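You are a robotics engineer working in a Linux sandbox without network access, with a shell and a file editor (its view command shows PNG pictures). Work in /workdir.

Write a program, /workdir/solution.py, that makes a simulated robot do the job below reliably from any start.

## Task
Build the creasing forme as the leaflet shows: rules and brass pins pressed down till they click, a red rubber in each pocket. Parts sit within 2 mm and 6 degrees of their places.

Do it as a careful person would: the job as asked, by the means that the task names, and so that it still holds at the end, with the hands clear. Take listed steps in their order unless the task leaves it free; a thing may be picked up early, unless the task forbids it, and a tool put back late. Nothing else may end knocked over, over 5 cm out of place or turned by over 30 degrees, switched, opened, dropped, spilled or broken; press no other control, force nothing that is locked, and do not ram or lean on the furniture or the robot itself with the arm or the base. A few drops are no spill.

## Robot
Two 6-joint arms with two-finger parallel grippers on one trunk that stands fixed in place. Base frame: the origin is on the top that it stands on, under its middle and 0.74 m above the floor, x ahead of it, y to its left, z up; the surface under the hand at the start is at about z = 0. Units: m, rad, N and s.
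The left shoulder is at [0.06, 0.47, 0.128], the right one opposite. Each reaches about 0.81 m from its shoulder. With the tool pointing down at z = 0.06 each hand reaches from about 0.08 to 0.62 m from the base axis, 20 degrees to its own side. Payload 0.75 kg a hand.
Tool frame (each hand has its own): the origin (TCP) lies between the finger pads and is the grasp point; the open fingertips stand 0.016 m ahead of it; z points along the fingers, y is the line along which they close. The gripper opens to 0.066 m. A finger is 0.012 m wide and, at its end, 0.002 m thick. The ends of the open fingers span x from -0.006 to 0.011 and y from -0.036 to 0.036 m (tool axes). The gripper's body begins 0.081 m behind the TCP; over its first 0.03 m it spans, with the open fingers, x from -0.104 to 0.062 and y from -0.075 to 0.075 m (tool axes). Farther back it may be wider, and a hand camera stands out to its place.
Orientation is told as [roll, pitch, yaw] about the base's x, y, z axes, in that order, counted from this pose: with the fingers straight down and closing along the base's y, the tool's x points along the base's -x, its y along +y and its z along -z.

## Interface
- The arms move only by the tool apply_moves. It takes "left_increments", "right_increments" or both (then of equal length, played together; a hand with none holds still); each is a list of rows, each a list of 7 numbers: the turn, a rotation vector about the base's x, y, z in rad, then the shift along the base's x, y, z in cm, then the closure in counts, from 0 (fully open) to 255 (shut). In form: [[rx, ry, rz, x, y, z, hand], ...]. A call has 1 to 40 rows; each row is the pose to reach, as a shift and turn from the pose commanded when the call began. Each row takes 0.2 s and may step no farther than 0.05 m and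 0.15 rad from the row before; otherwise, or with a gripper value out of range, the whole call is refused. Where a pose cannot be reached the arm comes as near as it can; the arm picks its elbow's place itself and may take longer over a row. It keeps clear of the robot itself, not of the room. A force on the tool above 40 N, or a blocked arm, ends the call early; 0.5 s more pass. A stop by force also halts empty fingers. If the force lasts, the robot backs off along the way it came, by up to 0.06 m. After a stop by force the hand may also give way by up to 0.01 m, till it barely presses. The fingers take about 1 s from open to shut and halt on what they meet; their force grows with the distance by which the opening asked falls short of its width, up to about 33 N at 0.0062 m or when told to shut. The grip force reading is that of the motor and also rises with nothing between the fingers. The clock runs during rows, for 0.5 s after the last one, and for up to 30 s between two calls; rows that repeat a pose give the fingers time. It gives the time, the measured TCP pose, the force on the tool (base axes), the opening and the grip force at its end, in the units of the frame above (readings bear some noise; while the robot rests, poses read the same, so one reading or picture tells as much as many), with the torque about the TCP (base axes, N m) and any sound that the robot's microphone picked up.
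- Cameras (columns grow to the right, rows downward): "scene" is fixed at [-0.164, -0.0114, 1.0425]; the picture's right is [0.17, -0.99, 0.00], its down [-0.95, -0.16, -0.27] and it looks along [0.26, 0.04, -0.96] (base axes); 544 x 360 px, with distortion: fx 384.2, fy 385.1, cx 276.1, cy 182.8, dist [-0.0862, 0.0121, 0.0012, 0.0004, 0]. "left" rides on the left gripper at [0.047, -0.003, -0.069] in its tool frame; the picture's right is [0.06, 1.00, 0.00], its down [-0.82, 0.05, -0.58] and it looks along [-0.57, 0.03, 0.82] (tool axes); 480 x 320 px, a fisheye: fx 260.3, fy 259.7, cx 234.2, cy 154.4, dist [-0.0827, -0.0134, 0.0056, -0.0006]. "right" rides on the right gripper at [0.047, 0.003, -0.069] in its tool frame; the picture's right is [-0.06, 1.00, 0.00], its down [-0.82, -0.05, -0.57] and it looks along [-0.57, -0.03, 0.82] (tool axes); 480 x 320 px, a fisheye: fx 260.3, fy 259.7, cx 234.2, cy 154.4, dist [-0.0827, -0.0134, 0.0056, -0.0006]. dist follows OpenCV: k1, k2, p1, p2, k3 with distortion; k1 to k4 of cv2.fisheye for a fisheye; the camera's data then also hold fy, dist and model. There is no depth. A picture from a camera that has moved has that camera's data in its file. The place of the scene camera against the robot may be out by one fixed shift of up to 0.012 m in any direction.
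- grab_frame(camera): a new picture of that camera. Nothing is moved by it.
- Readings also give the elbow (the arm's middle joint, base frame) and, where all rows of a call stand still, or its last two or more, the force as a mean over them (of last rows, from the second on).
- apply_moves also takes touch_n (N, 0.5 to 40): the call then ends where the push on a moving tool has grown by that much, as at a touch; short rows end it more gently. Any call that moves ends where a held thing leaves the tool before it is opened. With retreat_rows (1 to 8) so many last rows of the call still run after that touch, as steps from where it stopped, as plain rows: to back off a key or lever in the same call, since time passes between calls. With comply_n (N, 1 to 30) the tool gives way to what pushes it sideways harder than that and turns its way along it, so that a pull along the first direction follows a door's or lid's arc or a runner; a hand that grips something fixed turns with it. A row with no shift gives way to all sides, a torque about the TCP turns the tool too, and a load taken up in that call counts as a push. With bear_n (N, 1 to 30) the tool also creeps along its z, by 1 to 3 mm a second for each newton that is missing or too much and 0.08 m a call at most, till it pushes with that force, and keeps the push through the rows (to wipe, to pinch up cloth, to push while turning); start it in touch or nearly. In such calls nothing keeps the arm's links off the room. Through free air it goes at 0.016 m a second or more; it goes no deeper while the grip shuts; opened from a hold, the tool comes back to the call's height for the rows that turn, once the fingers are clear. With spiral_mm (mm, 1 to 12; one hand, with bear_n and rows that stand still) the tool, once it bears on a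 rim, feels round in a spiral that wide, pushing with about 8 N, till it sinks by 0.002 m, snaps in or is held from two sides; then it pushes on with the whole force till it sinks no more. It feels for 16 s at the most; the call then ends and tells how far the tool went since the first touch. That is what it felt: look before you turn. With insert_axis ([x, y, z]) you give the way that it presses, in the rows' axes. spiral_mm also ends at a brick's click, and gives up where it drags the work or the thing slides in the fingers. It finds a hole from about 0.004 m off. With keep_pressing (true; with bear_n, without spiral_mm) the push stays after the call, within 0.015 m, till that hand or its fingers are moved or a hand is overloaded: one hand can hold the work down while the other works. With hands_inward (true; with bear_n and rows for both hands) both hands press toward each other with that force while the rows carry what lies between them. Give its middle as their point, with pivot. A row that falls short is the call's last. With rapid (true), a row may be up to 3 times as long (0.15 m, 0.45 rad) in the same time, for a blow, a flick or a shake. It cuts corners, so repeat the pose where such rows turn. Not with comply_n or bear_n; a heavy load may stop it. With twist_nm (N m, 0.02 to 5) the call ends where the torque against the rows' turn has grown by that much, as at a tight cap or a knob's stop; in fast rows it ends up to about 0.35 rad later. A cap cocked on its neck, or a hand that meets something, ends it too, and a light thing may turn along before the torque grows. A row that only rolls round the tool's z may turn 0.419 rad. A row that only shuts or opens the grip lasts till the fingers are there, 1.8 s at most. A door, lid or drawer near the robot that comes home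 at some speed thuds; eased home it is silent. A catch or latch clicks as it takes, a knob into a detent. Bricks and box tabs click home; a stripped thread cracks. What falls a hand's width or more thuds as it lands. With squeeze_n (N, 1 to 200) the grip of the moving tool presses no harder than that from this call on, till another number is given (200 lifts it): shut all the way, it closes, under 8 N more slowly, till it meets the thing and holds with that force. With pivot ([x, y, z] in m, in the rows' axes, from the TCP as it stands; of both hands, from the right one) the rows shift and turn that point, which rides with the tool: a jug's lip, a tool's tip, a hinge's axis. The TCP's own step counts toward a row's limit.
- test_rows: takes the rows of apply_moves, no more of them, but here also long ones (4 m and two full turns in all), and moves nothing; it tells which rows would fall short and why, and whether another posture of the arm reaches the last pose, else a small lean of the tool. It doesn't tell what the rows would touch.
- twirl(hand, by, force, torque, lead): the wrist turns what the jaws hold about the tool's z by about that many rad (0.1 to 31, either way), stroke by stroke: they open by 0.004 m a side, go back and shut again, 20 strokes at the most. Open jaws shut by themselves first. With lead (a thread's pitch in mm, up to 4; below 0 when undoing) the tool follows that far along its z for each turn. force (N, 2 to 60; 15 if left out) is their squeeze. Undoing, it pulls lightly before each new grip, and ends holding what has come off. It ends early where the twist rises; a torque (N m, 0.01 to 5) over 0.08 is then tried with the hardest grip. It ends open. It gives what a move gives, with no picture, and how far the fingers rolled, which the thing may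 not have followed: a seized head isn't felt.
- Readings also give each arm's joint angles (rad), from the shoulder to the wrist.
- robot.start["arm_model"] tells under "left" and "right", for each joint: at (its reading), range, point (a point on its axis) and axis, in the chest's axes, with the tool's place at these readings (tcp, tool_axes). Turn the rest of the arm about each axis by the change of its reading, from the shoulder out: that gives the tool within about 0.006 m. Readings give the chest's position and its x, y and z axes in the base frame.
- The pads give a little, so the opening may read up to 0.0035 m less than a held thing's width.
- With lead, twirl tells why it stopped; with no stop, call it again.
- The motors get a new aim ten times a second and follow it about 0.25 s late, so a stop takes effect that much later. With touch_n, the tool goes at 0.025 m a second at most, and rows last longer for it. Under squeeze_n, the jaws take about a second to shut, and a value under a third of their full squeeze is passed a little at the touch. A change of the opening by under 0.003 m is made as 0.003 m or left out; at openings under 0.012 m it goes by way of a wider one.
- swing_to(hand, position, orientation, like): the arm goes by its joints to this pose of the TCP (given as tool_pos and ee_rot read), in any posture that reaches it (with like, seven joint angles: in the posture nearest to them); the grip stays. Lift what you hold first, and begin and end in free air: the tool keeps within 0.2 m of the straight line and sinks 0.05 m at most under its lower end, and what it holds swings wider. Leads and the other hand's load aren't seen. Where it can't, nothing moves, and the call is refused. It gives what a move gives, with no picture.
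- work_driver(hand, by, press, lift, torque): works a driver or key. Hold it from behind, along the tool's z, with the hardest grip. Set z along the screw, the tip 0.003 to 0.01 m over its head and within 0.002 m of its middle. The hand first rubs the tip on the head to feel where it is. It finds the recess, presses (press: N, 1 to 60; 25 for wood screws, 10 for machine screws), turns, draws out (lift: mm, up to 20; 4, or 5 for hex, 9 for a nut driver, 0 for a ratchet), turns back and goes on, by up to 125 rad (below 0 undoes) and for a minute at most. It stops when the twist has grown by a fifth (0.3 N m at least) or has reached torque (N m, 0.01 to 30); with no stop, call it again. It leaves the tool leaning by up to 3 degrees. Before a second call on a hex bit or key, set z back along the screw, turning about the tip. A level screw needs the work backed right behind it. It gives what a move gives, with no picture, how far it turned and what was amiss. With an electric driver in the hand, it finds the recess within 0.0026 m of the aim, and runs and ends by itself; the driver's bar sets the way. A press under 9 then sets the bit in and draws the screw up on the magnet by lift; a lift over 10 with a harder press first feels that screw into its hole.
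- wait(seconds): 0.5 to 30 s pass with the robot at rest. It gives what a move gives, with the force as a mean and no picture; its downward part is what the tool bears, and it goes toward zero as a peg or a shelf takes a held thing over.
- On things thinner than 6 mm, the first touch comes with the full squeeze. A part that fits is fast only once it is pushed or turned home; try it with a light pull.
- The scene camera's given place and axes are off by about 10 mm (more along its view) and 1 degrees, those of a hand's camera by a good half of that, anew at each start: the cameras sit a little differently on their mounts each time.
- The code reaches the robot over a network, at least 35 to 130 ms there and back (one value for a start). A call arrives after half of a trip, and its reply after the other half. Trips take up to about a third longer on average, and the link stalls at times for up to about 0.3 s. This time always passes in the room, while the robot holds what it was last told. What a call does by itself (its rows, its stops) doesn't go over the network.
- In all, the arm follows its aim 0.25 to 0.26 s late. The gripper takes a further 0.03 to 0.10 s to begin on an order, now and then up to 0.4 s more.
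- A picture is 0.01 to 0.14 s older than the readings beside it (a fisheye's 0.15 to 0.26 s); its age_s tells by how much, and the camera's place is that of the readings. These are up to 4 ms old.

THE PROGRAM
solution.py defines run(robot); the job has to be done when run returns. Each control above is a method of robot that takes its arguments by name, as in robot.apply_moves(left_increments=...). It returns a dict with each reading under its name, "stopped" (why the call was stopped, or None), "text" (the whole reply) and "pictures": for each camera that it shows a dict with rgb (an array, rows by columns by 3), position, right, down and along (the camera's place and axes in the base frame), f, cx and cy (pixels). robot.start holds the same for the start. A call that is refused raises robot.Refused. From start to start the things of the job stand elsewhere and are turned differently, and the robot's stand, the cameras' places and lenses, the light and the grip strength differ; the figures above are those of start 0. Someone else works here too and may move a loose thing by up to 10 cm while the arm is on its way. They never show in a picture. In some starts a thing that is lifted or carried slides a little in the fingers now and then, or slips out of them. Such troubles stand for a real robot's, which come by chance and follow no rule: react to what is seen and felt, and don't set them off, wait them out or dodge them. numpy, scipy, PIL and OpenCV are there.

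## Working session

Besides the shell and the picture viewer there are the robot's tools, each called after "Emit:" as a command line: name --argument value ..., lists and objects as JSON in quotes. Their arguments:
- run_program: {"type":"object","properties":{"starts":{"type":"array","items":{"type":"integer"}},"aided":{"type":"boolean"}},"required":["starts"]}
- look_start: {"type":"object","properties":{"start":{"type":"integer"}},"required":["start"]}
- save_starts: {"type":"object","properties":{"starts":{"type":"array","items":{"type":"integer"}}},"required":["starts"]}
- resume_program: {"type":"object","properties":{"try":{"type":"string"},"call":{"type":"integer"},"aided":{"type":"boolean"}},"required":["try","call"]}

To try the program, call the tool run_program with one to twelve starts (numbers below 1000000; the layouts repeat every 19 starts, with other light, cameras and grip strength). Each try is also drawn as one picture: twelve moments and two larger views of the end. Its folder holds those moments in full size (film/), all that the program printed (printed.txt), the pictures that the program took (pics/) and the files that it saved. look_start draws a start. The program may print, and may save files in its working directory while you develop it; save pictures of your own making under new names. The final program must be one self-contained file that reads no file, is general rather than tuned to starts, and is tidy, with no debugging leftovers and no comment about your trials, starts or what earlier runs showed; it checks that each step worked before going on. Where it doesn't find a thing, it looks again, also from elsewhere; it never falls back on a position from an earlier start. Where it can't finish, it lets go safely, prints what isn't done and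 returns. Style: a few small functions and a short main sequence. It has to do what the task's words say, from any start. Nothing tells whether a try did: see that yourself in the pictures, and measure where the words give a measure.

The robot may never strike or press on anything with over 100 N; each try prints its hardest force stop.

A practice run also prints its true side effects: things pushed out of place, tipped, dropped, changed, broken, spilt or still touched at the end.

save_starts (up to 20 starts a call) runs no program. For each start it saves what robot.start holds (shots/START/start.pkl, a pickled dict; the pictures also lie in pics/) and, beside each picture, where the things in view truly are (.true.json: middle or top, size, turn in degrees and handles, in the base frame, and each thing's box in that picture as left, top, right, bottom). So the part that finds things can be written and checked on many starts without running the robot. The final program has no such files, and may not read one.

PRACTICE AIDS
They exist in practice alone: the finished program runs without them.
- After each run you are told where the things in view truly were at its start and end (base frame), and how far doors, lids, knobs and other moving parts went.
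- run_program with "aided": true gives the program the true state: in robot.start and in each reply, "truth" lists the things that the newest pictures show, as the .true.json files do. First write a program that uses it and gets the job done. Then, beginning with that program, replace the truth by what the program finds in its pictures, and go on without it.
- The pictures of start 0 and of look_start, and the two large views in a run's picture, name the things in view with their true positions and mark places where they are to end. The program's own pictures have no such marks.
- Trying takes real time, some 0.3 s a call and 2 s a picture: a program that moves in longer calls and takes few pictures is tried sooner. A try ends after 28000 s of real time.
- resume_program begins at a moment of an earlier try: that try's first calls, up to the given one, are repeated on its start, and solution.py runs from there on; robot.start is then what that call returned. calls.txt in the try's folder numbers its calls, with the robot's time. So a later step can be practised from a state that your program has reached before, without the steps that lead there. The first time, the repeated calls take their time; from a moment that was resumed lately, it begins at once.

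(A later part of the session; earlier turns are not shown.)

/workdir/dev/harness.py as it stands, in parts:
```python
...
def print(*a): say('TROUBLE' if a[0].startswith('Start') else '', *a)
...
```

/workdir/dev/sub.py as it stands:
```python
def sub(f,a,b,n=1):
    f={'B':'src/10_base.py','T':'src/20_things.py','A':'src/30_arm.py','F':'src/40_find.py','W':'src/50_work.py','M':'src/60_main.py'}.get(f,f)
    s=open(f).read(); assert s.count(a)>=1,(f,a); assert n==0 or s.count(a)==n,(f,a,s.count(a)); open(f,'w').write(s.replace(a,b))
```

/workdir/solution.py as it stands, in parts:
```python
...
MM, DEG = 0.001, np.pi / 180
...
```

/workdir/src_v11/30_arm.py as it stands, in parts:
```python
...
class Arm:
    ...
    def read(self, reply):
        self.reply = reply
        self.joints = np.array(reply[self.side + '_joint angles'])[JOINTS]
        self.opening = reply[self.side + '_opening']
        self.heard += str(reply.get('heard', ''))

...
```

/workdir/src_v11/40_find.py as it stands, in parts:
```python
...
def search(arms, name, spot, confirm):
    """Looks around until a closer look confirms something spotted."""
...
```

```bash
cd /workdir && cp -r src src_v12 && python3 - <<'E'
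import re,glob
for f in sorted(glob.glob('runs/050_start*/out.txt')):
    L=open(f).read().splitlines()
    left=None; cur=[]; hdr=''; out=[]
    for l in L:
        m=re.match(r'\s+pushed (\S+) left (\S+) (\S*)',l)
        if m: left=(m.group(1),m.group(2),m.group(3)[:6])
        if l.startswith('brass pin'): 
            m=re.search(r"\('(\w)\w+', \S+ (\d+)",l); hdr=m.group(1)+m.group(2)
        m=re.match(r'\s+pull (\S+) of (\S+) \[(.*?)\]',l)
        if m: cur.append((float(m.group(1)),float(m.group(2)),m.group(3).split()))
        elif cur:
            out.append(f"{hdr}:left{left[1] if left else '-'}{'*' if left and left[2]!='-' and left[2] else ''} F{cur[-1][0]:.0f} n{len(cur)}"); cur=[]
    print(f[5:20],' | '.join(out))
E
sed -n 425,450p runs/050_start1162/out.txt | cut -c1-150; grep -n "PIN\b" src/20_things.py | head; cat dev/pinab.py
```

```text
050_start1162/o r0:left- F2 n6 | r28:left1.9 F19 n11 | r0:left1.9 F2 n5 | r28:left9.1* F2 n2 | l0:left2.9 F2 n5 | l0:left3.4 F3 n6 | r28:left3.0 F3 n4 | r28:left3.8 F5 n3 | r28:left1.2 F19 n7 | r28:left1.2 F2 n2 | l0:left2.8 F2 n5 | l0:left3.4 F3 n6 | r28:left2.8 F8 n7 | r28:left3.4 F5 n5 | r28:left4.4 F2 n2 | r28:left3.2 F3 n4
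050_start1176/o l20:left- F2 n3 | l28:left3.8 F3 n5 | l20:left3.5 F3 n6 | r20:left3.2 F3 n6 | r20:left2.4 F13 n7 | l20:left3.0 F3 n6 | l20:left2.3 F8 n6 | l28:left3.3 F2 n4 | l20:left3.3 F5 n5 | r20:left3.2 F8 n5 | r20:left3.1 F3 n4 | l20:left3.1 F3 n5 | l20:left3.3 F8 n7 | l20:left3.8 F3 n5 | r20:left2.3 F8 n6 | r20:left2.6 F8 n5
050_start1183/o r35:left- F2 n2 | r35:left2.9 F3 n2 | r35:left2.8 F2 n2 | l0:left2.2 F3 n5 | l0:left2.7 F8 n5 | r35:left3.2 F13 n7 | r28:left3.3 F2 n4 | r35:left4.1 F3 n3 | l20:left2.5 F3 n4 | l20:left3.4 F5 n5 | l20:left3.5 F8 n5 | r35:left1.6 F3 n5 | r35:left2.9 F3 n3 | l20:left4.2 F3 n5 | l20:left2.9 F5 n4
050_start1203/o l20:left- F2 n3 | l28:left6.0 F2 n3 | l20:left3.5 F3 n4 | r20:left3.2 F3 n3 | r20:left3.9 F5 n4 | l20:left3.8 F3 n5 | l28:left5.1 F5 n3 | l35:left6.4 F3 n3 | l20:left3.7 F2 n3 | r20:left3.3 F2 n4 | r20:left3.2 F5 n3 | l20:left2.8 F3 n4 | l28:left3.0 F2 n4 | l35:left3.5 F3 n4 | l20:left4.8 F2 n3 | r20:left3.8 F2 n3
TROUBLE Starting afresh: stopped in row 3 (right hand): the arm was blocked; the commanded pose is now the measured one.
brass pin [('right', 3.4, 28, array([119.,  18.]))] False 573.5
      sight forme 81 0.99 [-0.1   0.02  0.04 -0.02 -0.48 -0.13]
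      sight forme 83 0.99 [ 0.08  0.06  0.04 -0.45  0.56 -0.23]
      sight forme 70 0.95 [ 0.03 -0.    0.05  0.5  -0.18 -0.06]
      sight forme 69 0.95 [-0.03 -0.05  0.05 -0.57  0.2   0.19]
  closed brass pin [-0.25  0.2  -0.01  0.34  0.54  0.36] opening 0.0086
      pull 1.5 of 13.1 [ 0.55 -0.17  0.11 -1.12  0.7   7.97] [1.6, 2.6, -8.0]
      pull 1.5 of 13.1 [ 0.76 -0.27  0.16 -1.14  0.56 15.18] [0.4, 1.5, -7.6]
      sight forme 140 0.99 [ 0.28  0.02 -0.16  1.28  1.16  2.36]
      sight forme 156 1.00 [-0.08  0.05  0.03 -0.28  0.14  0.21]
      sight forme 161 1.00 [ 0.02 -0.03  0.22 -0.26 -0.1   0.35]
      sight forme 155 1.00 [ 0.03 -0.04 -0.12  0.34  0.1  -1.11]
      sight forme 145 1.00 [ 0.02 -0.02  0.04 -0.66 -0.15  0.56]
  tamp [ 0.5   1.03 -0.46 -4.16  2.87 -8.11] -
      sight forme 162 1.00 [-0.33  0.01 -0.12  1.03 -0.27 -0.92]
  raw swing 1.5
  hold 0.541 0.8 0.0 -
  off [ 0.    0.84  0.   -0.5   0.   -7.64]
      sight forme 161 0.99 [ 0.18  0.09  0.02 -0.4   0.18  0.47]
      sight forme 141 1.00 [ 0.08 -0.08  0.06 -0.14  0.04 -0.13]
  tamp [ 0.22 -0.16 -0.25  0.08  0.78 -0.09] -
      sight forme 131 0.99 [-0.16  0.18 -0.29  1.2  -0.2  -0.51]
      sight forme 152 0.96 [ 0.02 -0.08  0.24 -1.71  0.46  1.19]
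      sight forme 160 0.98 [ 0.03 -0.11 -0.13  1.02  0.05 -0.6 ]
      sight forme 156 0.99 [ 0.19  0.06  0.15 -0.94  0.04  0.16]
20:PIN = Kind('brass pin', (10, 10, 23), 11, 9, 200, (26, 0), 'gb')
22:PIN.corners = np.array([[r * np.cos(a), r * np.sin(a), -z] for a in np.arange(24) * np.pi / 12
35:        self.beside = self.pose @ {RUBBER: at(x=22 * MM), PIN: at(y=14 * MM)}.get(kind, at(y=8 * MM * outward))
59:                parts.append(circle(seat.pose, width / 2) if seat.kind is PIN else rectangle(seat.pose, length + play, width + play))
104:                  + [Seat(PIN, x, y) for x, y in ((119, 18), (100, -88), (-85, -88))], fixed=True)
107:                      + [Seat(PIN, x, -54, 0, RACK_PROUD, True) for x in (-45, 0, 45)])

_make_ready = make_ready
TEST = dict(anew=False)
def make_ready(arm, forme, beside, grip, anew):
    anew, TEST['anew'] = anew or TEST['anew'], False
    return _make_ready(arm, forme, beside, grip, anew)

def run(robot):
    robot = spy(robot)
    arms = [Arm(robot, side) for side in ('left', 'right')]
    arms[0].other, arms[1].other = arms[::-1]
    forme, racks = make_boards()
    find_forme(arms, forme)
    seats, here, lost = forme.seats_for(PIN), None, 0
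    for n in range(16):
        TEST['anew'] = n % 4 == 3
        if all(s.fast for s in seats): break
        try:
            if here is None:
                rack = find_rack(arms, forme, racks, PIN)
                moves = [best_move(arms, forme, rack, [s for s in rack.seats_for(PIN) if s.full], t) for t in seats if not t.full]
                move = plan(arms, forme, rack, PIN)[1]
            else:
                moves = [best_move([a], forme, forme, [here], t) for t in seats for a in arms if not t.full or t is here]
                good = sorted((m for m in moves if m.cost < 6.5), key=lambda m: -m.cost)[:3]
                move = good[n // 2 % len(good)]
            here = None
            carry(forme, move, Seat(PIN, 0, 0))
            here = next((s for s in [move.target] + seats if s.full and not s.fast), None)
        except Trouble as trouble:
            print(f'Starting afresh: {trouble}.')
            clear_away(arms)
            here = next((s for s in seats if s.full and not s.fast), None)
            lost += 1
            if lost > 4 or all(s.fast for s in seats): break
    say('END')
```

```bash
cd /workdir && PYTHONPATH=dev python3 - <<'E'
from sub import sub
sub('W', "down = int(least < 3.5 * MM)", "down = int(least < (3.5 if limits[1] else 6) * MM)")
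E
dev/mk.sh && tail -5 solution.py && cat dev/final.sh && cat dev/mk.sh
```

```text
    arms, forme, racks = restore(robot)[:3]
    for kind in RULES + [RUBBER, PIN]:
        if not all(s.fast for s in forme.seats_for(kind)) and not fit_all(arms, forme, racks, kind): break
    clear_away(arms)
    say('END', [s.kind.name for s in forme.seats if not s.fast], final_truth(arms))
#!/bin/bash
cd /workdir; cat src/*.py | grep -v -E '^\s*(say|note|checkpoint|brief)\(' > solution.py; python3 dev/names.py solution.py; wc -l solution.py; awk 'length>140' solution.py | wc -l
#!/bin/bash
cd /workdir; cat src/*.py dev/harness.py "$@" > solution.py; python3 -c "import ast;ast.parse(open('solution.py').read())"
```

Emit:
run_program --starts '[1901,1903,1905,1906,1908,1910,1912,1913,1914,1915,1916,1917]' --aided true

```text
start 1901: the program ran to its end; ended at 1299 s after 1244 calls; force stops 0; side effects: none; picture: runs/051_start1901/film.png
truly, at the start (base frame, m): ejection rubber middle [0.032, -0.115, 0.009], turned -63.0 degrees; ejection rubber middle [0.002, -0.272, 0.009], turned -66.0 degrees; ejection rubber middle [0.073, -0.222, 0.009], turned -53.0 degrees; ejection rubber middle [0.061, -0.329, 0.009], turned -67.0 degrees; long creasing rule middle [0.202, 0.383, 0.022], turned -54.0 degrees; long creasing rule middle [0.223, 0.354, 0.022], turned -54.0 degrees; long creasing rule middle [0.244, 0.325, 0.022], turned -54.0 degrees; long creasing rule middle [0.266, 0.296, 0.022], turned -54.0 degrees; medium creasing rule middle [0.176, -0.31, 0.022], turned -68.0 degrees; medium creasing rule middle [0.209, -0.297, 0.022], turned -68.0 degrees; medium creasing rule middle [0.242, -0.283, 0.022], turned -68.0 degrees; medium creasing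 rule middle [0.276, -0.27, 0.022], turned -68.0 degrees; short creasing rule middle [0.204, -0.379, 0.022], turned -68.0 degrees; short creasing rule middle [0.237, -0.365, 0.022], turned -68.0 degrees; short creasing rule middle [0.27, -0.352, 0.022], turned -68.0 degrees; short creasing rule middle [0.304, -0.338, 0.022], turned -68.0 degrees
truly, at the end (base frame, m): ejection rubber middle [0.175, 0.08, 0.021], turned -90.0 degrees; ejection rubber middle [0.175, -0.07, 0.021], turned -90.0 degrees; ejection rubber middle [0.175, 0.03, 0.021], turned -90.0 degrees; ejection rubber middle [0.175, -0.02, 0.021], turned -90.0 degrees; long creasing rule middle [0.175, 0.11, 0.017], turned -90.0 degrees; long creasing rule middle [0.175, -0.05, 0.017], turned -90.0 degrees; long creasing rule middle [0.175, 0.01, 0.017], turned -90.0 degrees; long creasing rule middle [0.175, 0.05, 0.017], turned -90.0 degrees; medium creasing rule middle [0.26, 0.08, 0.017], turned -90.0 degrees; medium creasing rule middle [0.09, -0.02, 0.017], turned -90.0 degrees; medium creasing rule middle [0.222, 0.08, 0.017], turned -90.0 degrees; medium creasing rule middle [0.128, -0.02, 0.017], turned -90.0 degrees; short creasing rule middle [0.222, 0.03, 0.017], turned -90.0 degrees; short creasing rule middle [0.222, -0.07, 0.017], turned -90.0 degrees; short creasing rule middle [0.128, -0.07, 0.017], turned -90.0 degrees; short creasing rule middle [0.128, 0.03, 0.017], turned -90.0 degrees

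start 1903: the program ran to its end; ended at 1461 s after 1434 calls; force stops 0; side effects: none; picture: runs/051_start1903/film.png
truly, at the start (base frame, m): ejection rubber middle [0.346, 0.154, 0.009], turned 109.0 degrees; ejection rubber middle [0.243, 0.319, 0.009], turned 96.0 degrees; ejection rubber middle [0.293, 0.278, 0.009], turned 122.0 degrees; ejection rubber middle [0.185, 0.473, 0.009], turned 59.0 degrees; long creasing rule middle [0.105, -0.283, 0.022], turned 58.0 degrees; long creasing rule middle [0.125, -0.252, 0.022], turned 58.0 degrees; long creasing rule middle [0.144, -0.222, 0.022], turned 58.0 degrees; long creasing rule middle [0.163, -0.192, 0.022], turned 58.0 degrees; medium creasing rule middle [0.095, 0.236, 0.022], turned 85.0 degrees; medium creasing rule middle [0.059, 0.239, 0.022], turned 85.0 degrees; medium creasing rule middle [0.023, 0.243, 0.022], turned 85.0 degrees; medium creasing rule middle [-0.013, 0.246, 0.022], turned 85.0 degrees; short creasing rule middle [0.101, 0.31, 0.022], turned 85.0 degrees; short creasing rule middle [0.066, 0.313, 0.022], turned 85.0 degrees; short creasing rule middle [0.03, 0.316, 0.022], turned 85.0 degrees; short creasing rule middle [-0.006, 0.32, 0.022], turned 85.0 degrees
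truly, at the end (base frame, m): ejection rubber middle [0.175, 0.12, 0.021], turned 90.0 degrees; ejection rubber middle [0.175, 0.02, 0.021], turned 90.0 degrees; ejection rubber middle [0.175, 0.07, 0.021], turned 90.0 degrees; ejection rubber middle [0.175, -0.03, 0.021], turned 90.0 degrees; long creasing rule middle [0.175, 0.1, 0.017], turned -90.0 degrees; long creasing rule middle [0.175, 0.04, 0.017], turned -90.0 degrees; long creasing rule middle [0.175, 0.0, 0.017], turned -90.0 degrees; long creasing rule middle [0.175, -0.06, 0.017], turned -90.0 degrees; medium creasing rule middle [0.09, -0.03, 0.017], turned 90.0 degrees; medium creasing rule middle [0.128, -0.03, 0.017], turned 90.0 degrees; medium creasing rule middle [0.222, 0.07, 0.017], turned 90.0 degrees; medium creasing rule middle [0.26, 0.07, 0.017], turned 90.0 degrees; short creasing rule middle [0.222, 0.12, 0.017], turned 90.0 degrees; short creasing rule middle [0.222, 0.02, 0.017], turned 90.0 degrees; short creasing rule middle [0.128, 0.02, 0.017], turned 90.0 degrees; short creasing rule middle [0.128, 0.12, 0.017], turned -90.0 degrees

start 1905: the program ran to its end; ended at 116 s after 36 calls; force stops 0; side effects: none; picture: runs/051_start1905/film.png
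truly, at the start (base frame, m): ejection rubber middle [0.562, 0.158, 0.009], turned 129.0 degrees; ejection rubber middle [0.562, 0.217, 0.009], turned 102.0 degrees; ejection rubber middle [0.598, 0.274, 0.009], turned 126.0 degrees; ejection rubber middle [0.541, 0.373, 0.009], turned 103.0 degrees; long creasing rule middle [0.36, -0.373, 0.022], turned 72.0 degrees; long creasing rule middle [0.371, -0.338, 0.022], turned 72.0 degrees; long creasing rule middle [0.382, -0.304, 0.022], turned 72.0 degrees; long creasing rule middle [0.393, -0.27, 0.022], turned 72.0 degrees; medium creasing rule middle [0.455, 0.27, 0.022], turned 89.0 degrees; medium creasing rule middle [0.419, 0.27, 0.022], turned 89.0 degrees; medium creasing rule middle [0.383, 0.271, 0.022], turned 89.0 degrees; medium creasing rule middle [0.347, 0.272, 0.022], turned 89.0 degrees; short creasing rule middle [0.457, 0.344, 0.022], turned 89.0 degrees; short creasing rule middle [0.421, 0.344, 0.022], turned 89.0 degrees; short creasing rule middle [0.385, 0.345, 0.022], turned 89.0 degrees; short creasing rule middle [0.349, 0.346, 0.022], turned 89.0 degrees
truly, at the end (base frame, m): ejection rubber middle [0.562, 0.158, 0.009], turned 129.0 degrees; ejection rubber middle [0.562, 0.217, 0.009], turned 102.0 degrees; ejection rubber middle [0.598, 0.274, 0.009], turned 126.0 degrees; ejection rubber middle [0.541, 0.373, 0.009], turned 103.0 degrees; long creasing rule middle [0.36, -0.373, 0.022], turned 72.0 degrees; long creasing rule middle [0.371, -0.338, 0.022], turned 72.0 degrees; long creasing rule middle [0.382, -0.304, 0.022], turned 72.0 degrees; long creasing rule middle [0.393, -0.27, 0.022], turned 72.0 degrees; medium creasing rule middle [0.455, 0.27, 0.022], turned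 89.0 degrees; medium creasing rule middle [0.419, 0.27, 0.022], turned 89.0 degrees; medium creasing rule middle [0.383, 0.271, 0.022], turned 89.0 degrees; medium creasing rule middle [0.347, 0.272, 0.022], turned 89.0 degrees; short creasing rule middle [0.457, 0.344, 0.022], turned 89.0 degrees; short creasing rule middle [0.421, 0.344, 0.022], turned 89.0 degrees; short creasing rule middle [0.385, 0.345, 0.022], turned 89.0 degrees; short creasing rule middle [0.349, 0.346, 0.022], turned 89.0 degrees

start 1906: the program ran to its end; ended at 1345 s after 1279 calls; force stops 0; side effects: none; picture: runs/051_start1906/film.png
truly, at the start (base frame, m): ejection rubber middle [0.067, -0.202, 0.009], turned -47.0 degrees; ejection rubber middle [0.097, -0.158, 0.009], turned -113.0 degrees; ejection rubber middle [0.008, -0.242, 0.009], turned -37.0 degrees; ejection rubber middle [0.093, -0.26, 0.009], turned -103.0 degrees; long creasing rule middle [0.222, 0.39, 0.022], turned -76.0 degrees; long creasing rule middle [0.231, 0.355, 0.022], turned -76.0 degrees; long creasing rule middle [0.239, 0.32, 0.022], turned -76.0 degrees; long creasing rule middle [0.248, 0.285, 0.022], turned -76.0 degrees; medium creasing rule middle [0.211, -0.226, 0.022], turned -105.0 degrees; medium creasing rule middle [0.245, -0.235, 0.022], turned -105.0 degrees; medium creasing rule middle [0.28, -0.245, 0.022], turned -105.0 degrees; medium creasing rule middle [0.315, -0.254, 0.022], turned -105.0 degrees; short creasing rule middle [0.191, -0.298, 0.022], turned -105.0 degrees; short creasing rule middle [0.226, -0.307, 0.022], turned -105.0 degrees; short creasing rule middle [0.261, -0.316, 0.022], turned -105.0 degrees; short creasing rule middle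 [0.296, -0.326, 0.022], turned -105.0 degrees
truly, at the end (base frame, m): ejection rubber middle [0.175, -0.02, 0.021], turned -91.0 degrees; ejection rubber middle [0.175, 0.08, 0.021], turned -89.0 degrees; ejection rubber middle [0.175, -0.07, 0.021], turned -90.0 degrees; ejection rubber middle [0.175, 0.03, 0.021], turned 90.0 degrees; long creasing rule middle [0.175, -0.05, 0.017], turned -90.0 degrees; long creasing rule middle [0.175, 0.01, 0.017], turned -90.0 degrees; long creasing rule middle [0.175, 0.05, 0.017], turned -90.0 degrees; long creasing rule middle [0.175, 0.11, 0.017], turned -90.0 degrees; medium creasing rule middle [0.26, 0.08, 0.017], turned -90.0 degrees; medium creasing rule middle [0.222, 0.08, 0.017], turned -90.0 degrees; medium creasing rule middle [0.09, -0.02, 0.017], turned -90.0 degrees; medium creasing rule middle [0.128, -0.02, 0.017], turned 90.0 degrees; short creasing rule middle [0.222, -0.07, 0.017], turned -90.0 degrees; short creasing rule middle [0.128, -0.07, 0.017], turned -90.0 degrees; short creasing rule middle [0.222, 0.03, 0.017], turned -90.0 degrees; short creasing rule middle [0.128, 0.03, 0.017], turned -90.0 degrees

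start 1908: the program ran to its end; ended at 1469 s after 1398 calls; force stops 0; side effects: none; picture: runs/051_start1908/film.png
truly, at the start (base frame, m): ejection rubber middle [-0.002, -0.167, 0.009], turned -61.0 degrees; ejection rubber middle [0.017, -0.253, 0.009], turned -126.0 degrees; ejection rubber middle [0.003, -0.297, 0.009], turned -104.0 degrees; ejection rubber middle [0.124, -0.249, 0.009], turned -115.0 degrees; long creasing rule middle [0.203, 0.369, 0.022], turned -64.0 degrees; long creasing rule middle [0.218, 0.336, 0.022], turned -64.0 degrees; long creasing rule middle [0.234, 0.304, 0.022], turned -64.0 degrees; long creasing rule middle [0.249, 0.271, 0.022], turned -64.0 degrees; medium creasing rule middle [0.235, -0.243, 0.022], turned -121.0 degrees; medium creasing rule middle [0.266, -0.262, 0.022], turned -121.0 degrees; medium creasing rule middle [0.297, -0.28, 0.022], turned -121.0 degrees; medium creasing rule middle [0.328, -0.298, 0.022], turned -121.0 degrees; short creasing rule middle [0.197, -0.307, 0.022], turned -121.0 degrees; short creasing rule middle [0.228, -0.325, 0.022], turned -121.0 degrees; short creasing rule middle [0.259, -0.344, 0.022], turned -121.0 degrees; short creasing rule middle [0.29, -0.362, 0.022], turned -121.0 degrees
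truly, at the end (base frame, m): ejection rubber middle [0.175, 0.03, 0.021], turned -90.0 degrees; ejection rubber middle [0.175, -0.02, 0.021], turned 89.0 degrees; ejection rubber middle [0.175, -0.07, 0.021], turned 90.0 degrees; ejection rubber middle [0.175, 0.08, 0.021], turned 90.0 degrees; long creasing rule middle [0.175, 0.11, 0.017], turned -90.0 degrees; long creasing rule middle [0.175, -0.05, 0.017], turned -90.0 degrees; long creasing rule middle [0.175, 0.01, 0.017], turned -90.0 degrees; long creasing rule middle [0.175, 0.05, 0.017], turned -90.0 degrees; medium creasing rule middle [0.26, 0.08, 0.017], turned -90.0 degrees; medium creasing rule middle [0.222, 0.08, 0.017], turned -90.0 degrees; medium creasing rule middle [0.128, -0.02, 0.017], turned -90.0 degrees; medium creasing rule middle [0.09, -0.02, 0.017], turned -90.0 degrees; short creasing rule middle [0.222, -0.07, 0.017], turned -90.0 degrees; short creasing rule middle [0.128, -0.07, 0.017], turned -90.0 degrees; brass lay pin middle [0.087, 0.095, 0.017], turned -4.0 degrees; brass lay pin middle [0.193, -0.109, 0.018], turned 4.0 degrees

start 1910: the program ran to its end; ended at 1390 s after 1386 calls; force stops 0; side effects: none; picture: runs/051_start1910/film.png
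truly, at the start (base frame, m): ejection rubber middle [0.01, -0.221, 0.009], turned -114.0 degrees; ejection rubber middle [0.142, -0.185, 0.009], turned -132.0 degrees; ejection rubber middle [0.043, -0.31, 0.009], turned -79.0 degrees; ejection rubber middle [0.122, -0.261, 0.009], turned -100.0 degrees; long creasing rule middle [0.218, 0.372, 0.022], turned -72.0 degrees; long creasing rule middle [0.229, 0.338, 0.022], turned -72.0 degrees; long creasing rule middle [0.24, 0.303, 0.022], turned -72.0 degrees; long creasing rule middle [0.251, 0.269, 0.022], turned -72.0 degrees; medium creasing rule middle [0.243, -0.26, 0.022], turned -100.0 degrees; medium creasing rule middle [0.279, -0.266, 0.022], turned -100.0 degrees; medium creasing rule middle [0.314, -0.272, 0.022], turned -100.0 degrees; medium creasing rule middle [0.35, -0.278, 0.022], turned -100.0 degrees; short creasing rule middle [0.231, -0.332, 0.022], turned -100.0 degrees; short creasing rule middle [0.266, -0.339, 0.022], turned -100.0 degrees; short creasing rule middle [0.302, -0.345, 0.022], turned -100.0 degrees; short creasing rule middle [0.337, -0.351, 0.022], turned -100.0 degrees
truly, at the end (base frame, m): ejection rubber middle [0.175, -0.02, 0.021], turned 90.0 degrees; ejection rubber middle [0.175, 0.03, 0.021], turned 91.0 degrees; ejection rubber middle [0.175, -0.07, 0.021], turned -90.0 degrees; ejection rubber middle [0.175, 0.08, 0.021], turned -90.0 degrees; long creasing rule middle [0.175, -0.05, 0.017], turned -90.0 degrees; long creasing rule middle [0.175, 0.01, 0.017], turned -90.0 degrees; long creasing rule middle [0.175, 0.05, 0.017], turned -90.0 degrees; long creasing rule middle [0.175, 0.11, 0.017], turned -90.0 degrees; medium creasing rule middle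 [0.09, -0.02, 0.017], turned -90.0 degrees; medium creasing rule middle [0.26, 0.08, 0.017], turned -90.0 degrees; medium creasing rule middle [0.222, 0.08, 0.017], turned -90.0 degrees; medium creasing rule middle [0.128, -0.02, 0.017], turned 90.0 degrees; short creasing rule middle [0.222, -0.07, 0.017], turned -90.0 degrees; short creasing rule middle [0.128, -0.07, 0.017], turned -90.0 degrees; brass lay pin middle [0.087, 0.095, 0.017], turned -101.0 degrees; brass lay pin middle [0.193, -0.109, 0.018], turned -11.0 degrees

start 1912: the program ran to its end; ended at 1484 s after 1367 calls; force stops 0; side effects: none; picture: runs/051_start1912/film.png
truly, at the start (base frame, m): ejection rubber middle [0.163, 0.119, 0.009], turned 95.0 degrees; ejection rubber middle [0.346, 0.098, 0.009], turned 52.0 degrees; ejection rubber middle [0.252, 0.139, 0.009], turned 140.0 degrees; ejection rubber middle [0.318, 0.321, 0.009], turned 100.0 degrees; long creasing rule middle [0.206, -0.371, 0.022], turned 98.0 degrees; long creasing rule middle [0.201, -0.335, 0.022], turned 98.0 degrees; long creasing rule middle [0.196, -0.3, 0.022], turned 98.0 degrees; long creasing rule middle [0.191, -0.264, 0.022], turned 98.0 degrees; medium creasing rule middle [0.194, 0.255, 0.022], turned 108.0 degrees; medium creasing rule middle [0.16, 0.244, 0.022], turned 108.0 degrees; medium creasing rule middle [0.126, 0.233, 0.022], turned 108.0 degrees; medium creasing rule middle [0.091, 0.222, 0.022], turned 108.0 degrees; short creasing rule middle [0.172, 0.326, 0.022], turned 108.0 degrees; short creasing rule middle [0.138, 0.315, 0.022], turned 108.0 degrees; brass lay pin middle [0.281, -0.351, 0.022], turned 98.0 degrees; brass lay pin middle [0.275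, -0.307, 0.022], turned 98.0 degrees
truly, at the end (base frame, m): ejection rubber middle [0.175, -0.13, 0.021], turned 90.0 degrees; ejection rubber middle [0.175, 0.02, 0.021], turned 90.0 degrees; ejection rubber middle [0.175, -0.03, 0.021], turned -90.0 degrees; ejection rubber middle [0.175, -0.08, 0.021], turned 90.0 degrees; long creasing rule middle [0.175, 0.0, 0.017], turned 90.0 degrees; long creasing rule middle [0.175, -0.06, 0.017], turned 90.0 degrees; long creasing rule middle [0.175, -0.1, 0.017], turned 90.0 degrees; long creasing rule middle [0.175, -0.16, 0.017], turned 90.0 degrees; medium creasing rule middle [0.128, -0.13, 0.017], turned 90.0 degrees; medium creasing rule middle [0.222, -0.03, 0.017], turned 90.0 degrees; medium creasing rule middle [0.26, -0.03, 0.017], turned 90.0 degrees; medium creasing rule middle [0.09, -0.13, 0.017], turned 90.0 degrees; short creasing rule middle [0.128, -0.08, 0.017], turned 90.0 degrees; short creasing rule middle [0.128, 0.02, 0.017], turned 90.0 degrees; short creasing rule middle [0.222, -0.08, 0.017], turned 90.0 degrees; brass lay pin middle [0.157, 0.059, 0.018], turned 141.0 degrees

start 1913: the program ran to its end; ended at 1424 s after 1405 calls; force stops 0; side effects: none; picture: runs/051_start1913/film.png
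truly, at the start (base frame, m): ejection rubber middle [0.317, 0.09, 0.009], turned 63.0 degrees; ejection rubber middle [0.257, 0.16, 0.009], turned 99.0 degrees; ejection rubber middle [0.345, 0.254, 0.009], turned 75.0 degrees; ejection rubber middle [0.274, 0.218, 0.009], turned 123.0 degrees; long creasing rule middle [0.199, -0.356, 0.022], turned 59.0 degrees; long creasing rule middle [0.218, -0.325, 0.022], turned 59.0 degrees; long creasing rule middle [0.236, -0.294, 0.022], turned 59.0 degrees; long creasing rule middle [0.255, -0.263, 0.022], turned 59.0 degrees; medium creasing rule middle [0.16, 0.164, 0.022], turned 97.0 degrees; medium creasing rule middle [0.124, 0.16, 0.022], turned 97.0 degrees; medium creasing rule middle [0.088, 0.156, 0.022], turned 97.0 degrees; medium creasing rule middle [0.053, 0.151, 0.022], turned 97.0 degrees; short creasing rule middle [0.151, 0.238, 0.022], turned 97.0 degrees; short creasing rule middle [0.115, 0.234, 0.022], turned 97.0 degrees; short creasing rule middle [0.079, 0.229, 0.022], turned 97.0 degrees; short creasing rule middle [0.044, 0.225, 0.022], turned 97.0 degrees
truly, at the end (base frame, m): ejection rubber middle [0.175, 0.02, 0.021], turned 90.0 degrees; ejection rubber middle [0.175, -0.08, 0.021], turned 90.0 degrees; ejection rubber middle [0.175, -0.03, 0.021], turned 90.0 degrees; ejection rubber middle [0.175, -0.13, 0.021], turned 90.0 degrees; long creasing rule middle [0.175, -0.16, 0.017], turned 90.0 degrees; long creasing rule middle [0.175, 0.0, 0.017], turned 90.0 degrees; long creasing rule middle [0.175, -0.06, 0.017], turned 90.0 degrees; long creasing rule middle [0.175, -0.1, 0.017], turned 90.0 degrees; medium creasing rule middle [0.09, -0.13, 0.017], turned 90.0 degrees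; medium creasing rule middle [0.26, -0.03, 0.017], turned 90.0 degrees; medium creasing rule middle [0.222, -0.03, 0.017], turned 90.0 degrees; medium creasing rule middle [0.128, -0.13, 0.017], turned 90.0 degrees; short creasing rule middle [0.222, -0.08, 0.017], turned 90.0 degrees; short creasing rule middle [0.222, 0.02, 0.017], turned 90.0 degrees; brass lay pin middle [0.263, 0.04, 0.017], turned 96.0 degrees; brass lay pin middle [0.263, -0.145, 0.018], turned 85.0 degrees

start 1914: the program ran to its end; ended at 1488 s after 1447 calls; force stops 0; side effects: none; picture: runs/051_start1914/film.png
truly, at the start (base frame, m): ejection rubber middle [0.335, 0.089, 0.009], turned 85.0 degrees; ejection rubber middle [0.34, 0.205, 0.009], turned 66.0 degrees; ejection rubber middle [0.356, 0.281, 0.009], turned 132.0 degrees; ejection rubber middle [0.283, 0.215, 0.009], turned 59.0 degrees; long creasing rule middle [0.256, -0.403, 0.022], turned 87.0 degrees; long creasing rule middle [0.258, -0.367, 0.022], turned 87.0 degrees; long creasing rule middle [0.26, -0.331, 0.022], turned 87.0 degrees; long creasing rule middle [0.262, -0.295, 0.022], turned 87.0 degrees; medium creasing rule middle [0.185, 0.166, 0.022], turned 69.0 degrees; medium creasing rule middle [0.151, 0.179, 0.022], turned 69.0 degrees; medium creasing rule middle [0.117, 0.192, 0.022], turned 69.0 degrees; medium creasing rule middle [0.084, 0.204, 0.022], turned 69.0 degrees; short creasing rule middle [0.211, 0.236, 0.022], turned 69.0 degrees; short creasing rule middle [0.177, 0.248, 0.022], turned 69.0 degrees; short creasing rule middle [0.143, 0.261, 0.022], turned 69.0 degrees; short creasing rule middle [0.11, 0.274, 0.022], turned 69.0 degrees
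truly, at the end (base frame, m): ejection rubber middle [0.175, -0.13, 0.021], turned 90.0 degrees; ejection rubber middle [0.175, -0.03, 0.021], turned 90.0 degrees; ejection rubber middle [0.175, 0.02, 0.021], turned 90.0 degrees; ejection rubber middle [0.175, -0.08, 0.021], turned 90.0 degrees; long creasing rule middle [0.175, 0.0, 0.017], turned 90.0 degrees; long creasing rule middle [0.175, -0.06, 0.017], turned 90.0 degrees; long creasing rule middle [0.175, -0.1, 0.017], turned 90.0 degrees; long creasing rule middle [0.175, -0.16, 0.017], turned 90.0 degrees; medium creasing rule middle [0.26, -0.03, 0.017], turned 90.0 degrees; medium creasing rule middle [0.09, -0.13, 0.017], turned 90.0 degrees; medium creasing rule middle [0.128, -0.13, 0.017], turned 90.0 degrees; medium creasing rule middle [0.222, -0.03, 0.017], turned 90.0 degrees; short creasing rule middle [0.222, 0.02, 0.017], turned 90.0 degrees; short creasing rule middle [0.128, -0.08, 0.017], turned 90.0 degrees; short creasing rule middle [0.222, -0.08, 0.017], turned 90.0 degrees; short creasing rule middle [0.128, 0.02, 0.017], turned 90.0 degrees

start 1915: the program ran to its end; ended at 1626 s after 1485 calls; force stops 0; side effects: none; picture: runs/051_start1915/film.png
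truly, at the start (base frame, m): ejection rubber middle [0.082, -0.154, 0.009], turned -43.0 degrees; ejection rubber middle [0.044, -0.208, 0.009], turned -118.0 degrees; ejection rubber middle [0.042, -0.247, 0.009], turned -93.0 degrees; ejection rubber middle [0.126, -0.305, 0.009], turned -96.0 degrees; long creasing rule middle [0.307, 0.283, 0.022], turned -94.0 degrees; long creasing rule middle [0.305, 0.247, 0.022], turned -94.0 degrees; long creasing rule middle [0.302, 0.211, 0.022], turned -94.0 degrees; long creasing rule middle [0.299, 0.175, 0.022], turned -94.0 degrees; medium creasing rule middle [0.206, -0.204, 0.022], turned -78.0 degrees; medium creasing rule middle [0.241, -0.196, 0.022], turned -78.0 degrees; medium creasing rule middle [0.276, -0.189, 0.022], turned -78.0 degrees; medium creasing rule middle [0.311, -0.182, 0.022], turned -78.0 degrees; short creasing rule middle [0.221, -0.276, 0.022], turned -78.0 degrees; short creasing rule middle [0.256, -0.269, 0.022], turned -78.0 degrees; short creasing rule middle [0.291, -0.262, 0.022], turned -78.0 degrees; short creasing rule middle [0.326, -0.254, 0.022], turned -78.0 degrees
truly, at the end (base frame, m): ejection rubber middle [0.175, -0.07, 0.021], turned -90.0 degrees; ejection rubber middle [0.175, -0.02, 0.021], turned 90.0 degrees; ejection rubber middle [0.175, 0.03, 0.021], turned 90.0 degrees; ejection rubber middle [0.175, 0.08, 0.021], turned -90.0 degrees; long creasing rule middle [0.175, 0.11, 0.017], turned 90.0 degrees; long creasing rule middle [0.175, 0.05, 0.017], turned 90.0 degrees; long creasing rule middle [0.175, 0.01, 0.017], turned 90.0 degrees; long creasing rule middle [0.175, -0.05, 0.017], turned 90.0 degrees; medium creasing rule middle [0.09, -0.02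, 0.017], turned -90.0 degrees; medium creasing rule middle [0.26, 0.08, 0.017], turned -90.0 degrees; medium creasing rule middle [0.222, 0.08, 0.017], turned -90.0 degrees; medium creasing rule middle [0.128, -0.02, 0.017], turned -90.0 degrees; short creasing rule middle [0.222, 0.03, 0.017], turned -90.0 degrees; short creasing rule middle [0.128, -0.07, 0.017], turned -90.0 degrees; short creasing rule middle [0.222, -0.07, 0.017], turned -90.0 degrees; short creasing rule middle [0.128, 0.03, 0.017], turned -90.0 degrees

start 1916: the program ran to its end; ended at 1494 s after 1270 calls; force stops 0; side effects: none; picture: runs/051_start1916/film.png
truly, at the start (base frame, m): ejection rubber middle [0.025, -0.092, 0.009], turned -86.0 degrees; ejection rubber middle [0.144, -0.305, 0.009], turned -129.0 degrees; ejection rubber middle [0.069, -0.227, 0.009], turned -96.0 degrees; ejection rubber middle [0.016, -0.252, 0.009], turned -101.0 degrees; long creasing rule middle [0.261, 0.37, 0.022], turned -54.0 degrees; long creasing rule middle [0.282, 0.341, 0.022], turned -54.0 degrees; long creasing rule middle [0.304, 0.312, 0.022], turned -54.0 degrees; long creasing rule middle [0.325, 0.283, 0.022], turned -54.0 degrees; medium creasing rule middle [0.215, -0.224, 0.022], turned -89.0 degrees; medium creasing rule middle [0.251, -0.224, 0.022], turned -89.0 degrees; medium creasing rule middle [0.287, -0.223, 0.022], turned -89.0 degrees; medium creasing rule middle [0.323, -0.223, 0.022], turned -89.0 degrees; short creasing rule middle [0.216, -0.298, 0.022], turned -89.0 degrees; short creasing rule middle [0.252, -0.298, 0.022], turned -89.0 degrees; short creasing rule middle [0.288, -0.297, 0.022], turned -89.0 degrees; short creasing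 rule middle [0.324, -0.297, 0.022], turned -89.0 degrees
truly, at the end (base frame, m): ejection rubber middle [0.175, 0.03, 0.021], turned -90.0 degrees; ejection rubber middle [0.175, 0.08, 0.021], turned 89.0 degrees; ejection rubber middle [0.175, -0.02, 0.021], turned 90.0 degrees; ejection rubber middle [0.175, -0.07, 0.021], turned 90.0 degrees; long creasing rule middle [0.175, -0.05, 0.017], turned -90.0 degrees; long creasing rule middle [0.175, 0.01, 0.017], turned -90.0 degrees; long creasing rule middle [0.175, 0.05, 0.017], turned -90.0 degrees; long creasing rule middle [0.175, 0.11, 0.017], turned 90.0 degrees; medium creasing rule middle [0.26, 0.08, 0.017], turned -90.0 degrees; medium creasing rule middle [0.09, -0.02, 0.017], turned -90.0 degrees; medium creasing rule middle [0.222, 0.08, 0.017], turned -90.0 degrees; medium creasing rule middle [0.128, -0.02, 0.017], turned -90.0 degrees; short creasing rule middle [0.222, -0.07, 0.017], turned -90.0 degrees; short creasing rule middle [0.222, 0.03, 0.017], turned -90.0 degrees; short creasing rule middle [0.128, -0.07, 0.017], turned 90.0 degrees; brass lay pin middle [0.087, 0.095, 0.018], turned -94.0 degrees

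start 1917: the program ran to its end; ended at 1360 s after 1304 calls; force stops 0; side effects: none; picture: runs/051_start1917/film.png
truly, at the start (base frame, m): ejection rubber middle [0.022, -0.178, 0.009], turned -93.0 degrees; ejection rubber middle [-0.001, -0.224, 0.009], turned -92.0 degrees; ejection rubber middle [0.041, -0.32, 0.009], turned -92.0 degrees; ejection rubber middle [0.127, -0.348, 0.009], turned -127.0 degrees; long creasing rule middle [0.116, 0.317, 0.022], turned -99.0 degrees; long creasing rule middle [0.111, 0.281, 0.022], turned -99.0 degrees; long creasing rule middle [0.105, 0.245, 0.022], turned -99.0 degrees; long creasing rule middle [0.1, 0.21, 0.022], turned -99.0 degrees; medium creasing rule middle [0.207, -0.252, 0.022], turned -63.0 degrees; medium creasing rule middle [0.239, -0.236, 0.022], turned -63.0 degrees; medium creasing rule middle [0.271, -0.219, 0.022], turned -63.0 degrees; medium creasing rule middle [0.303, -0.203, 0.022], turned -63.0 degrees; short creasing rule middle [0.24, -0.318, 0.022], turned -63.0 degrees; short creasing rule middle [0.272, -0.302, 0.022], turned -63.0 degrees; short creasing rule middle [0.304, -0.286, 0.022], turned -63.0 degrees; short creasing rule middle [0.336, -0.269, 0.022], turned -63.0 degrees
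truly, at the end (base frame, m): ejection rubber middle [0.175, -0.02, 0.021], turned 89.0 degrees; ejection rubber middle [0.175, -0.07, 0.021], turned 90.0 degrees; ejection rubber middle [0.175, 0.03, 0.021], turned 90.0 degrees; ejection rubber middle [0.175, 0.08, 0.021], turned 90.0 degrees; long creasing rule middle [0.175, 0.11, 0.017], turned -90.0 degrees; long creasing rule middle [0.175, -0.05, 0.017], turned -90.0 degrees; long creasing rule middle [0.175, 0.01, 0.017], turned -90.0 degrees; long creasing rule middle [0.175, 0.05, 0.017], turned -90.0 degrees; medium creasing rule middle [0.09, -0.02, 0.017], turned -90.0 degrees; medium creasing rule middle [0.26, 0.08, 0.017], turned -90.0 degrees; medium creasing rule middle [0.222, 0.08, 0.017], turned -90.0 degrees; medium creasing rule middle [0.128, -0.02, 0.017], turned -90.0 degrees; short creasing rule middle [0.128, 0.03, 0.017], turned -90.0 degrees; short creasing rule middle [0.222, -0.07, 0.017], turned -90.0 degrees; short creasing rule middle [0.222, 0.03, 0.017], turned -90.0 degrees; brass lay pin middle [0.087, 0.095, 0.017], turned -46.0 degrees
```

```bash
cd /workdir && grep -H "^END" runs/051_start*/out.txt | cut -c1-170; grep -H "TROUBLE\|LOST\|GAVE\|leant" runs/051_start*/out.txt | grep -v 1905 | cut -c1-200 | head -20; echo; cut -c1-200 runs/051_start1905/out.txt | head -50
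```

```text
runs/051_start1901/out.txt:END [] ej:30/0 ej:30/0 ej:30/0 ej:30/0 lo:28/0 lo:28/0 lo:28/0 lo:28/0 me:28/0 me:28/0 me:28/0 me:28/0 sh:28/0 sh:28/0 sh:28/0 sh:28/0
runs/051_start1903/out.txt:END [] ej:30/0 ej:30/0 ej:30/0 ej:30/0 lo:28/0 lo:28/0 lo:28/0 lo:28/0 me:28/0 me:28/0 me:28/0 me:28/0 sh:28/0 sh:28/0 sh:28/0 sh:28/0
runs/051_start1905/out.txt:END ['long rule', 'long rule', 'long rule', 'long rule', 'medium rule', 'medium rule', 'medium rule', 'medium rule', 'short rule', 'short rule'
runs/051_start1906/out.txt:END [] ej:30/0 ej:30/0 ej:30/0 ej:30/0 lo:28/0 lo:28/0 lo:28/0 lo:28/0 me:28/0 me:28/0 me:28/0 me:28/0 sh:28/0 sh:28/0 sh:28/0 sh:28/0
runs/051_start1908/out.txt:END [] ej:30/0 ej:30/0 ej:30/0 ej:30/0 lo:28/0 lo:28/0 lo:28/0 lo:28/0 me:28/0 me:28/0 me:28/0 me:28/0 sh:28/0 sh:28/0 br:28/1 br:29/1
runs/051_start1910/out.txt:END [] ej:30/0 ej:30/0 ej:30/0 ej:30/0 lo:28/0 lo:28/0 lo:28/0 lo:28/0 me:28/0 me:28/0 me:28/0 me:28/0 sh:28/0 sh:28/0 sh:28/0 br:29/1
runs/051_start1912/out.txt:END [] ej:30/0 ej:30/0 ej:30/0 ej:30/0 lo:28/0 lo:28/0 lo:28/0 lo:28/0 me:28/0 me:28/0 me:28/0 me:28/0 sh:28/0 sh:28/0 sh:28/0 br:29/1
runs/051_start1913/out.txt:END [] ej:30/0 ej:30/0 ej:30/0 ej:30/0 lo:28/0 lo:28/0 lo:28/0 lo:28/0 me:28/0 me:28/0 me:28/0 me:28/0 sh:28/0 sh:28/0 sh:28/0 sh:28/0
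runs/051_start1914/out.txt:END [] ej:30/0 ej:30/0 ej:30/0 ej:30/0 lo:28/0 lo:28/0 lo:28/0 lo:28/0 me:28/0 me:28/0 me:28/0 me:28/0 sh:28/0 sh:28/0 sh:28/0 sh:28/0
runs/051_start1915/out.txt:END [] ej:30/0 ej:30/0 ej:30/0 ej:30/0 lo:28/0 lo:28/0 lo:28/0 lo:28/0 me:28/0 me:28/0 me:28/0 me:28/0 sh:28/0 sh:28/0 sh:28/0 sh:28/0
runs/051_start1916/out.txt:END [] ej:30/0 ej:30/0 ej:30/0 ej:30/0 lo:28/0 lo:28/0 lo:28/0 lo:28/0 me:28/0 me:28/0 me:28/0 me:28/0 sh:28/0 sh:28/0 sh:28/0 br:29/1
runs/051_start1917/out.txt:END [] ej:30/0 ej:30/0 ej:30/0 ej:30/0 lo:28/0 lo:28/0 lo:28/0 lo:28/0 me:28/0 me:28/0 me:28/0 me:28/0 sh:28/0 sh:28/0 sh:28/0 sh:28/0
runs/051_start1903/out.txt:TROUBLE Starting afresh: the rubber was not seen.
runs/051_start1915/out.txt:  GAVE UP at [-70.  47.]

checkpoint 0
survey forme 546 0.79 0.97 [ -2.94 -11.42 -89.96 450.75 -79.66  -1.9 ]
offsets [ 0.   -1.54 -1.   10.57 -0.63  0.09] [404.89 -22.68] -87.27198938453994 [0.05 0.04 0.   0.   0.   0.01]
fingers 168 0.9438202247191011 [ 0.18  0.23  0.48 -1.86  1.43 -9.81]
offsets [-0.   -0.47 -1.   10.67 -1.99 -0.08] [409.97 -17.57] -87.74912866960806 [0.07 0.03 0.   0.   0.   0.01]
      sight forme 442 0.78 [-0.95  0.68  0.41 -2.92 -2.1  -6.53]
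offsets [ 0.01 -1.03  1.04 10.7  -2.57 -4.16] [407.8  -18.01] -83.95244676542694 [1.57 0.07 0.62 1.17 0.1  5.17]
      sight forme 345 0.72 [ 0.15 -0.58  0.01  0.58  1.67  3.09]
offsets [ 0.08 -1.18  0.75 10.64 -2.43 -2.64] [408.04 -18.44] -85.39847039120383 [2.46 1.35 0.76 1.32 1.12 4.29]
      sight forme 394 0.82 [-0.2   0.09  0.07  2.52 -1.79  0.02]
offsets [ 0.   -1.59  1.5  10.61 -2.66 -2.82] [407.12 -19.56] -85.32994318062075 [1.96 1.56 0.67 1.95 1.68 4.37]
      sight forme 461 0.79 [-0.09 -0.25  0.3   2.27  0.12  1.52]
offsets [-0.02 -0.99  0.34 10.57 -2.16 -1.85] [408.53 -18.82] -86.37015790886532 [2.   1.59 1.36 2.25 1.51 4.59]
survey forme 712 0.97 0.84 [ -0.45  -1.23  92.22 435.43  -4.27  15.78]
offsets [ 0.   -0.29  0.05  1.14  0.51  0.1 ] [427.73  -6.64] 92.1534117864075 [0.01 0.03 0.   0.   0.   0.01]
fingers 176 0.9887640449438202 [-0.2   0.26 -0.27 -4.33 -6.13 -0.94]
offsets [ 0.   -0.11 -0.01  1.31  0.12  0.11] [426.76 -14.79] 92.42531373741002 [0.01 0.02 0.   0.   0.   0.  ]
      sight forme 529 1.00 [ 0.04  0.04 -0.07  2.81  0.5  -0.53]
offsets [-0.   -0.35  0.49  1.53 -0.06 -2.33] [422.17 -15.68] 89.99594289360479 [0.01 0.02 0.18 0.39 0.15 0.37]
      sight forme 581 0.99 [-0.05  0.2   0.15  2.96  0.7   1.33]
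offsets [ 0.09 -0.16  0.07  1.55  0.19 -1.87] [421.17 -16.69] 90.30716918647673 [0.16 0.72 0.47 2.16 0.51 0.88]
      sight forme 599 1.00 [-0.08 -0.05 -0.06 -1.89 -1.77  0.89]
offsets [ 0.15 -0.39  0.42  1.59  0.04 -2.45] [420.35 -16.58] 89.67902284349768 [0.24 0.81 0.55 2.83 1.36 1.09]
      sight forme 517 1.00 [0.11 0.13 0.08 0.2  0.48 0.49]
offsets [ 0.13 -0.42  0.44  1.6   0.09 -2.44] [420.32 -16.42] 89.69707813484374 [0.42 0.66 0.46 2.76 1.49 1.23]
checkpoint 26
survey rack of short rules 207 0.58 0.94 [  0.08  -0.28  88.48 399.26 298.38  17.82]
  failed that is the other rack
survey rack of long rules 196 0.61 0.94 [   0.31    0.46   75.57  395.84 -298.24   21.74]
  failed no long rule can be brought to its place
TROUBLE Starting afresh: no long rule can be brought to its place.
checkpoint 35
  failed no long rule can be brought to its place
TROUBLE Starting afresh: no long rule can be brought to its place.
checkpoint 35
  failed no long rule can be brought to its place
TROUBLE Starting afresh: no long rule can be brought to its place.
checkpoint 35
  failed no long rule can be brought to its place
TROUBLE Starting afresh: no long rule can be brought to its place.
checkpoint 35
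  failed no long rule can be brought to its place
TROUBLE Starting afresh: no long rule can be brought to its place.
checkpoint 35
  failed no long rule can be brought to its place
TROUBLE Starting afresh: no long rule can be brought to its place.
checkpoint 35
  failed no long rule can be brought to its place
TROUBLE Starting afresh: no long rule can be brought to its place.
checkpoint 35
```

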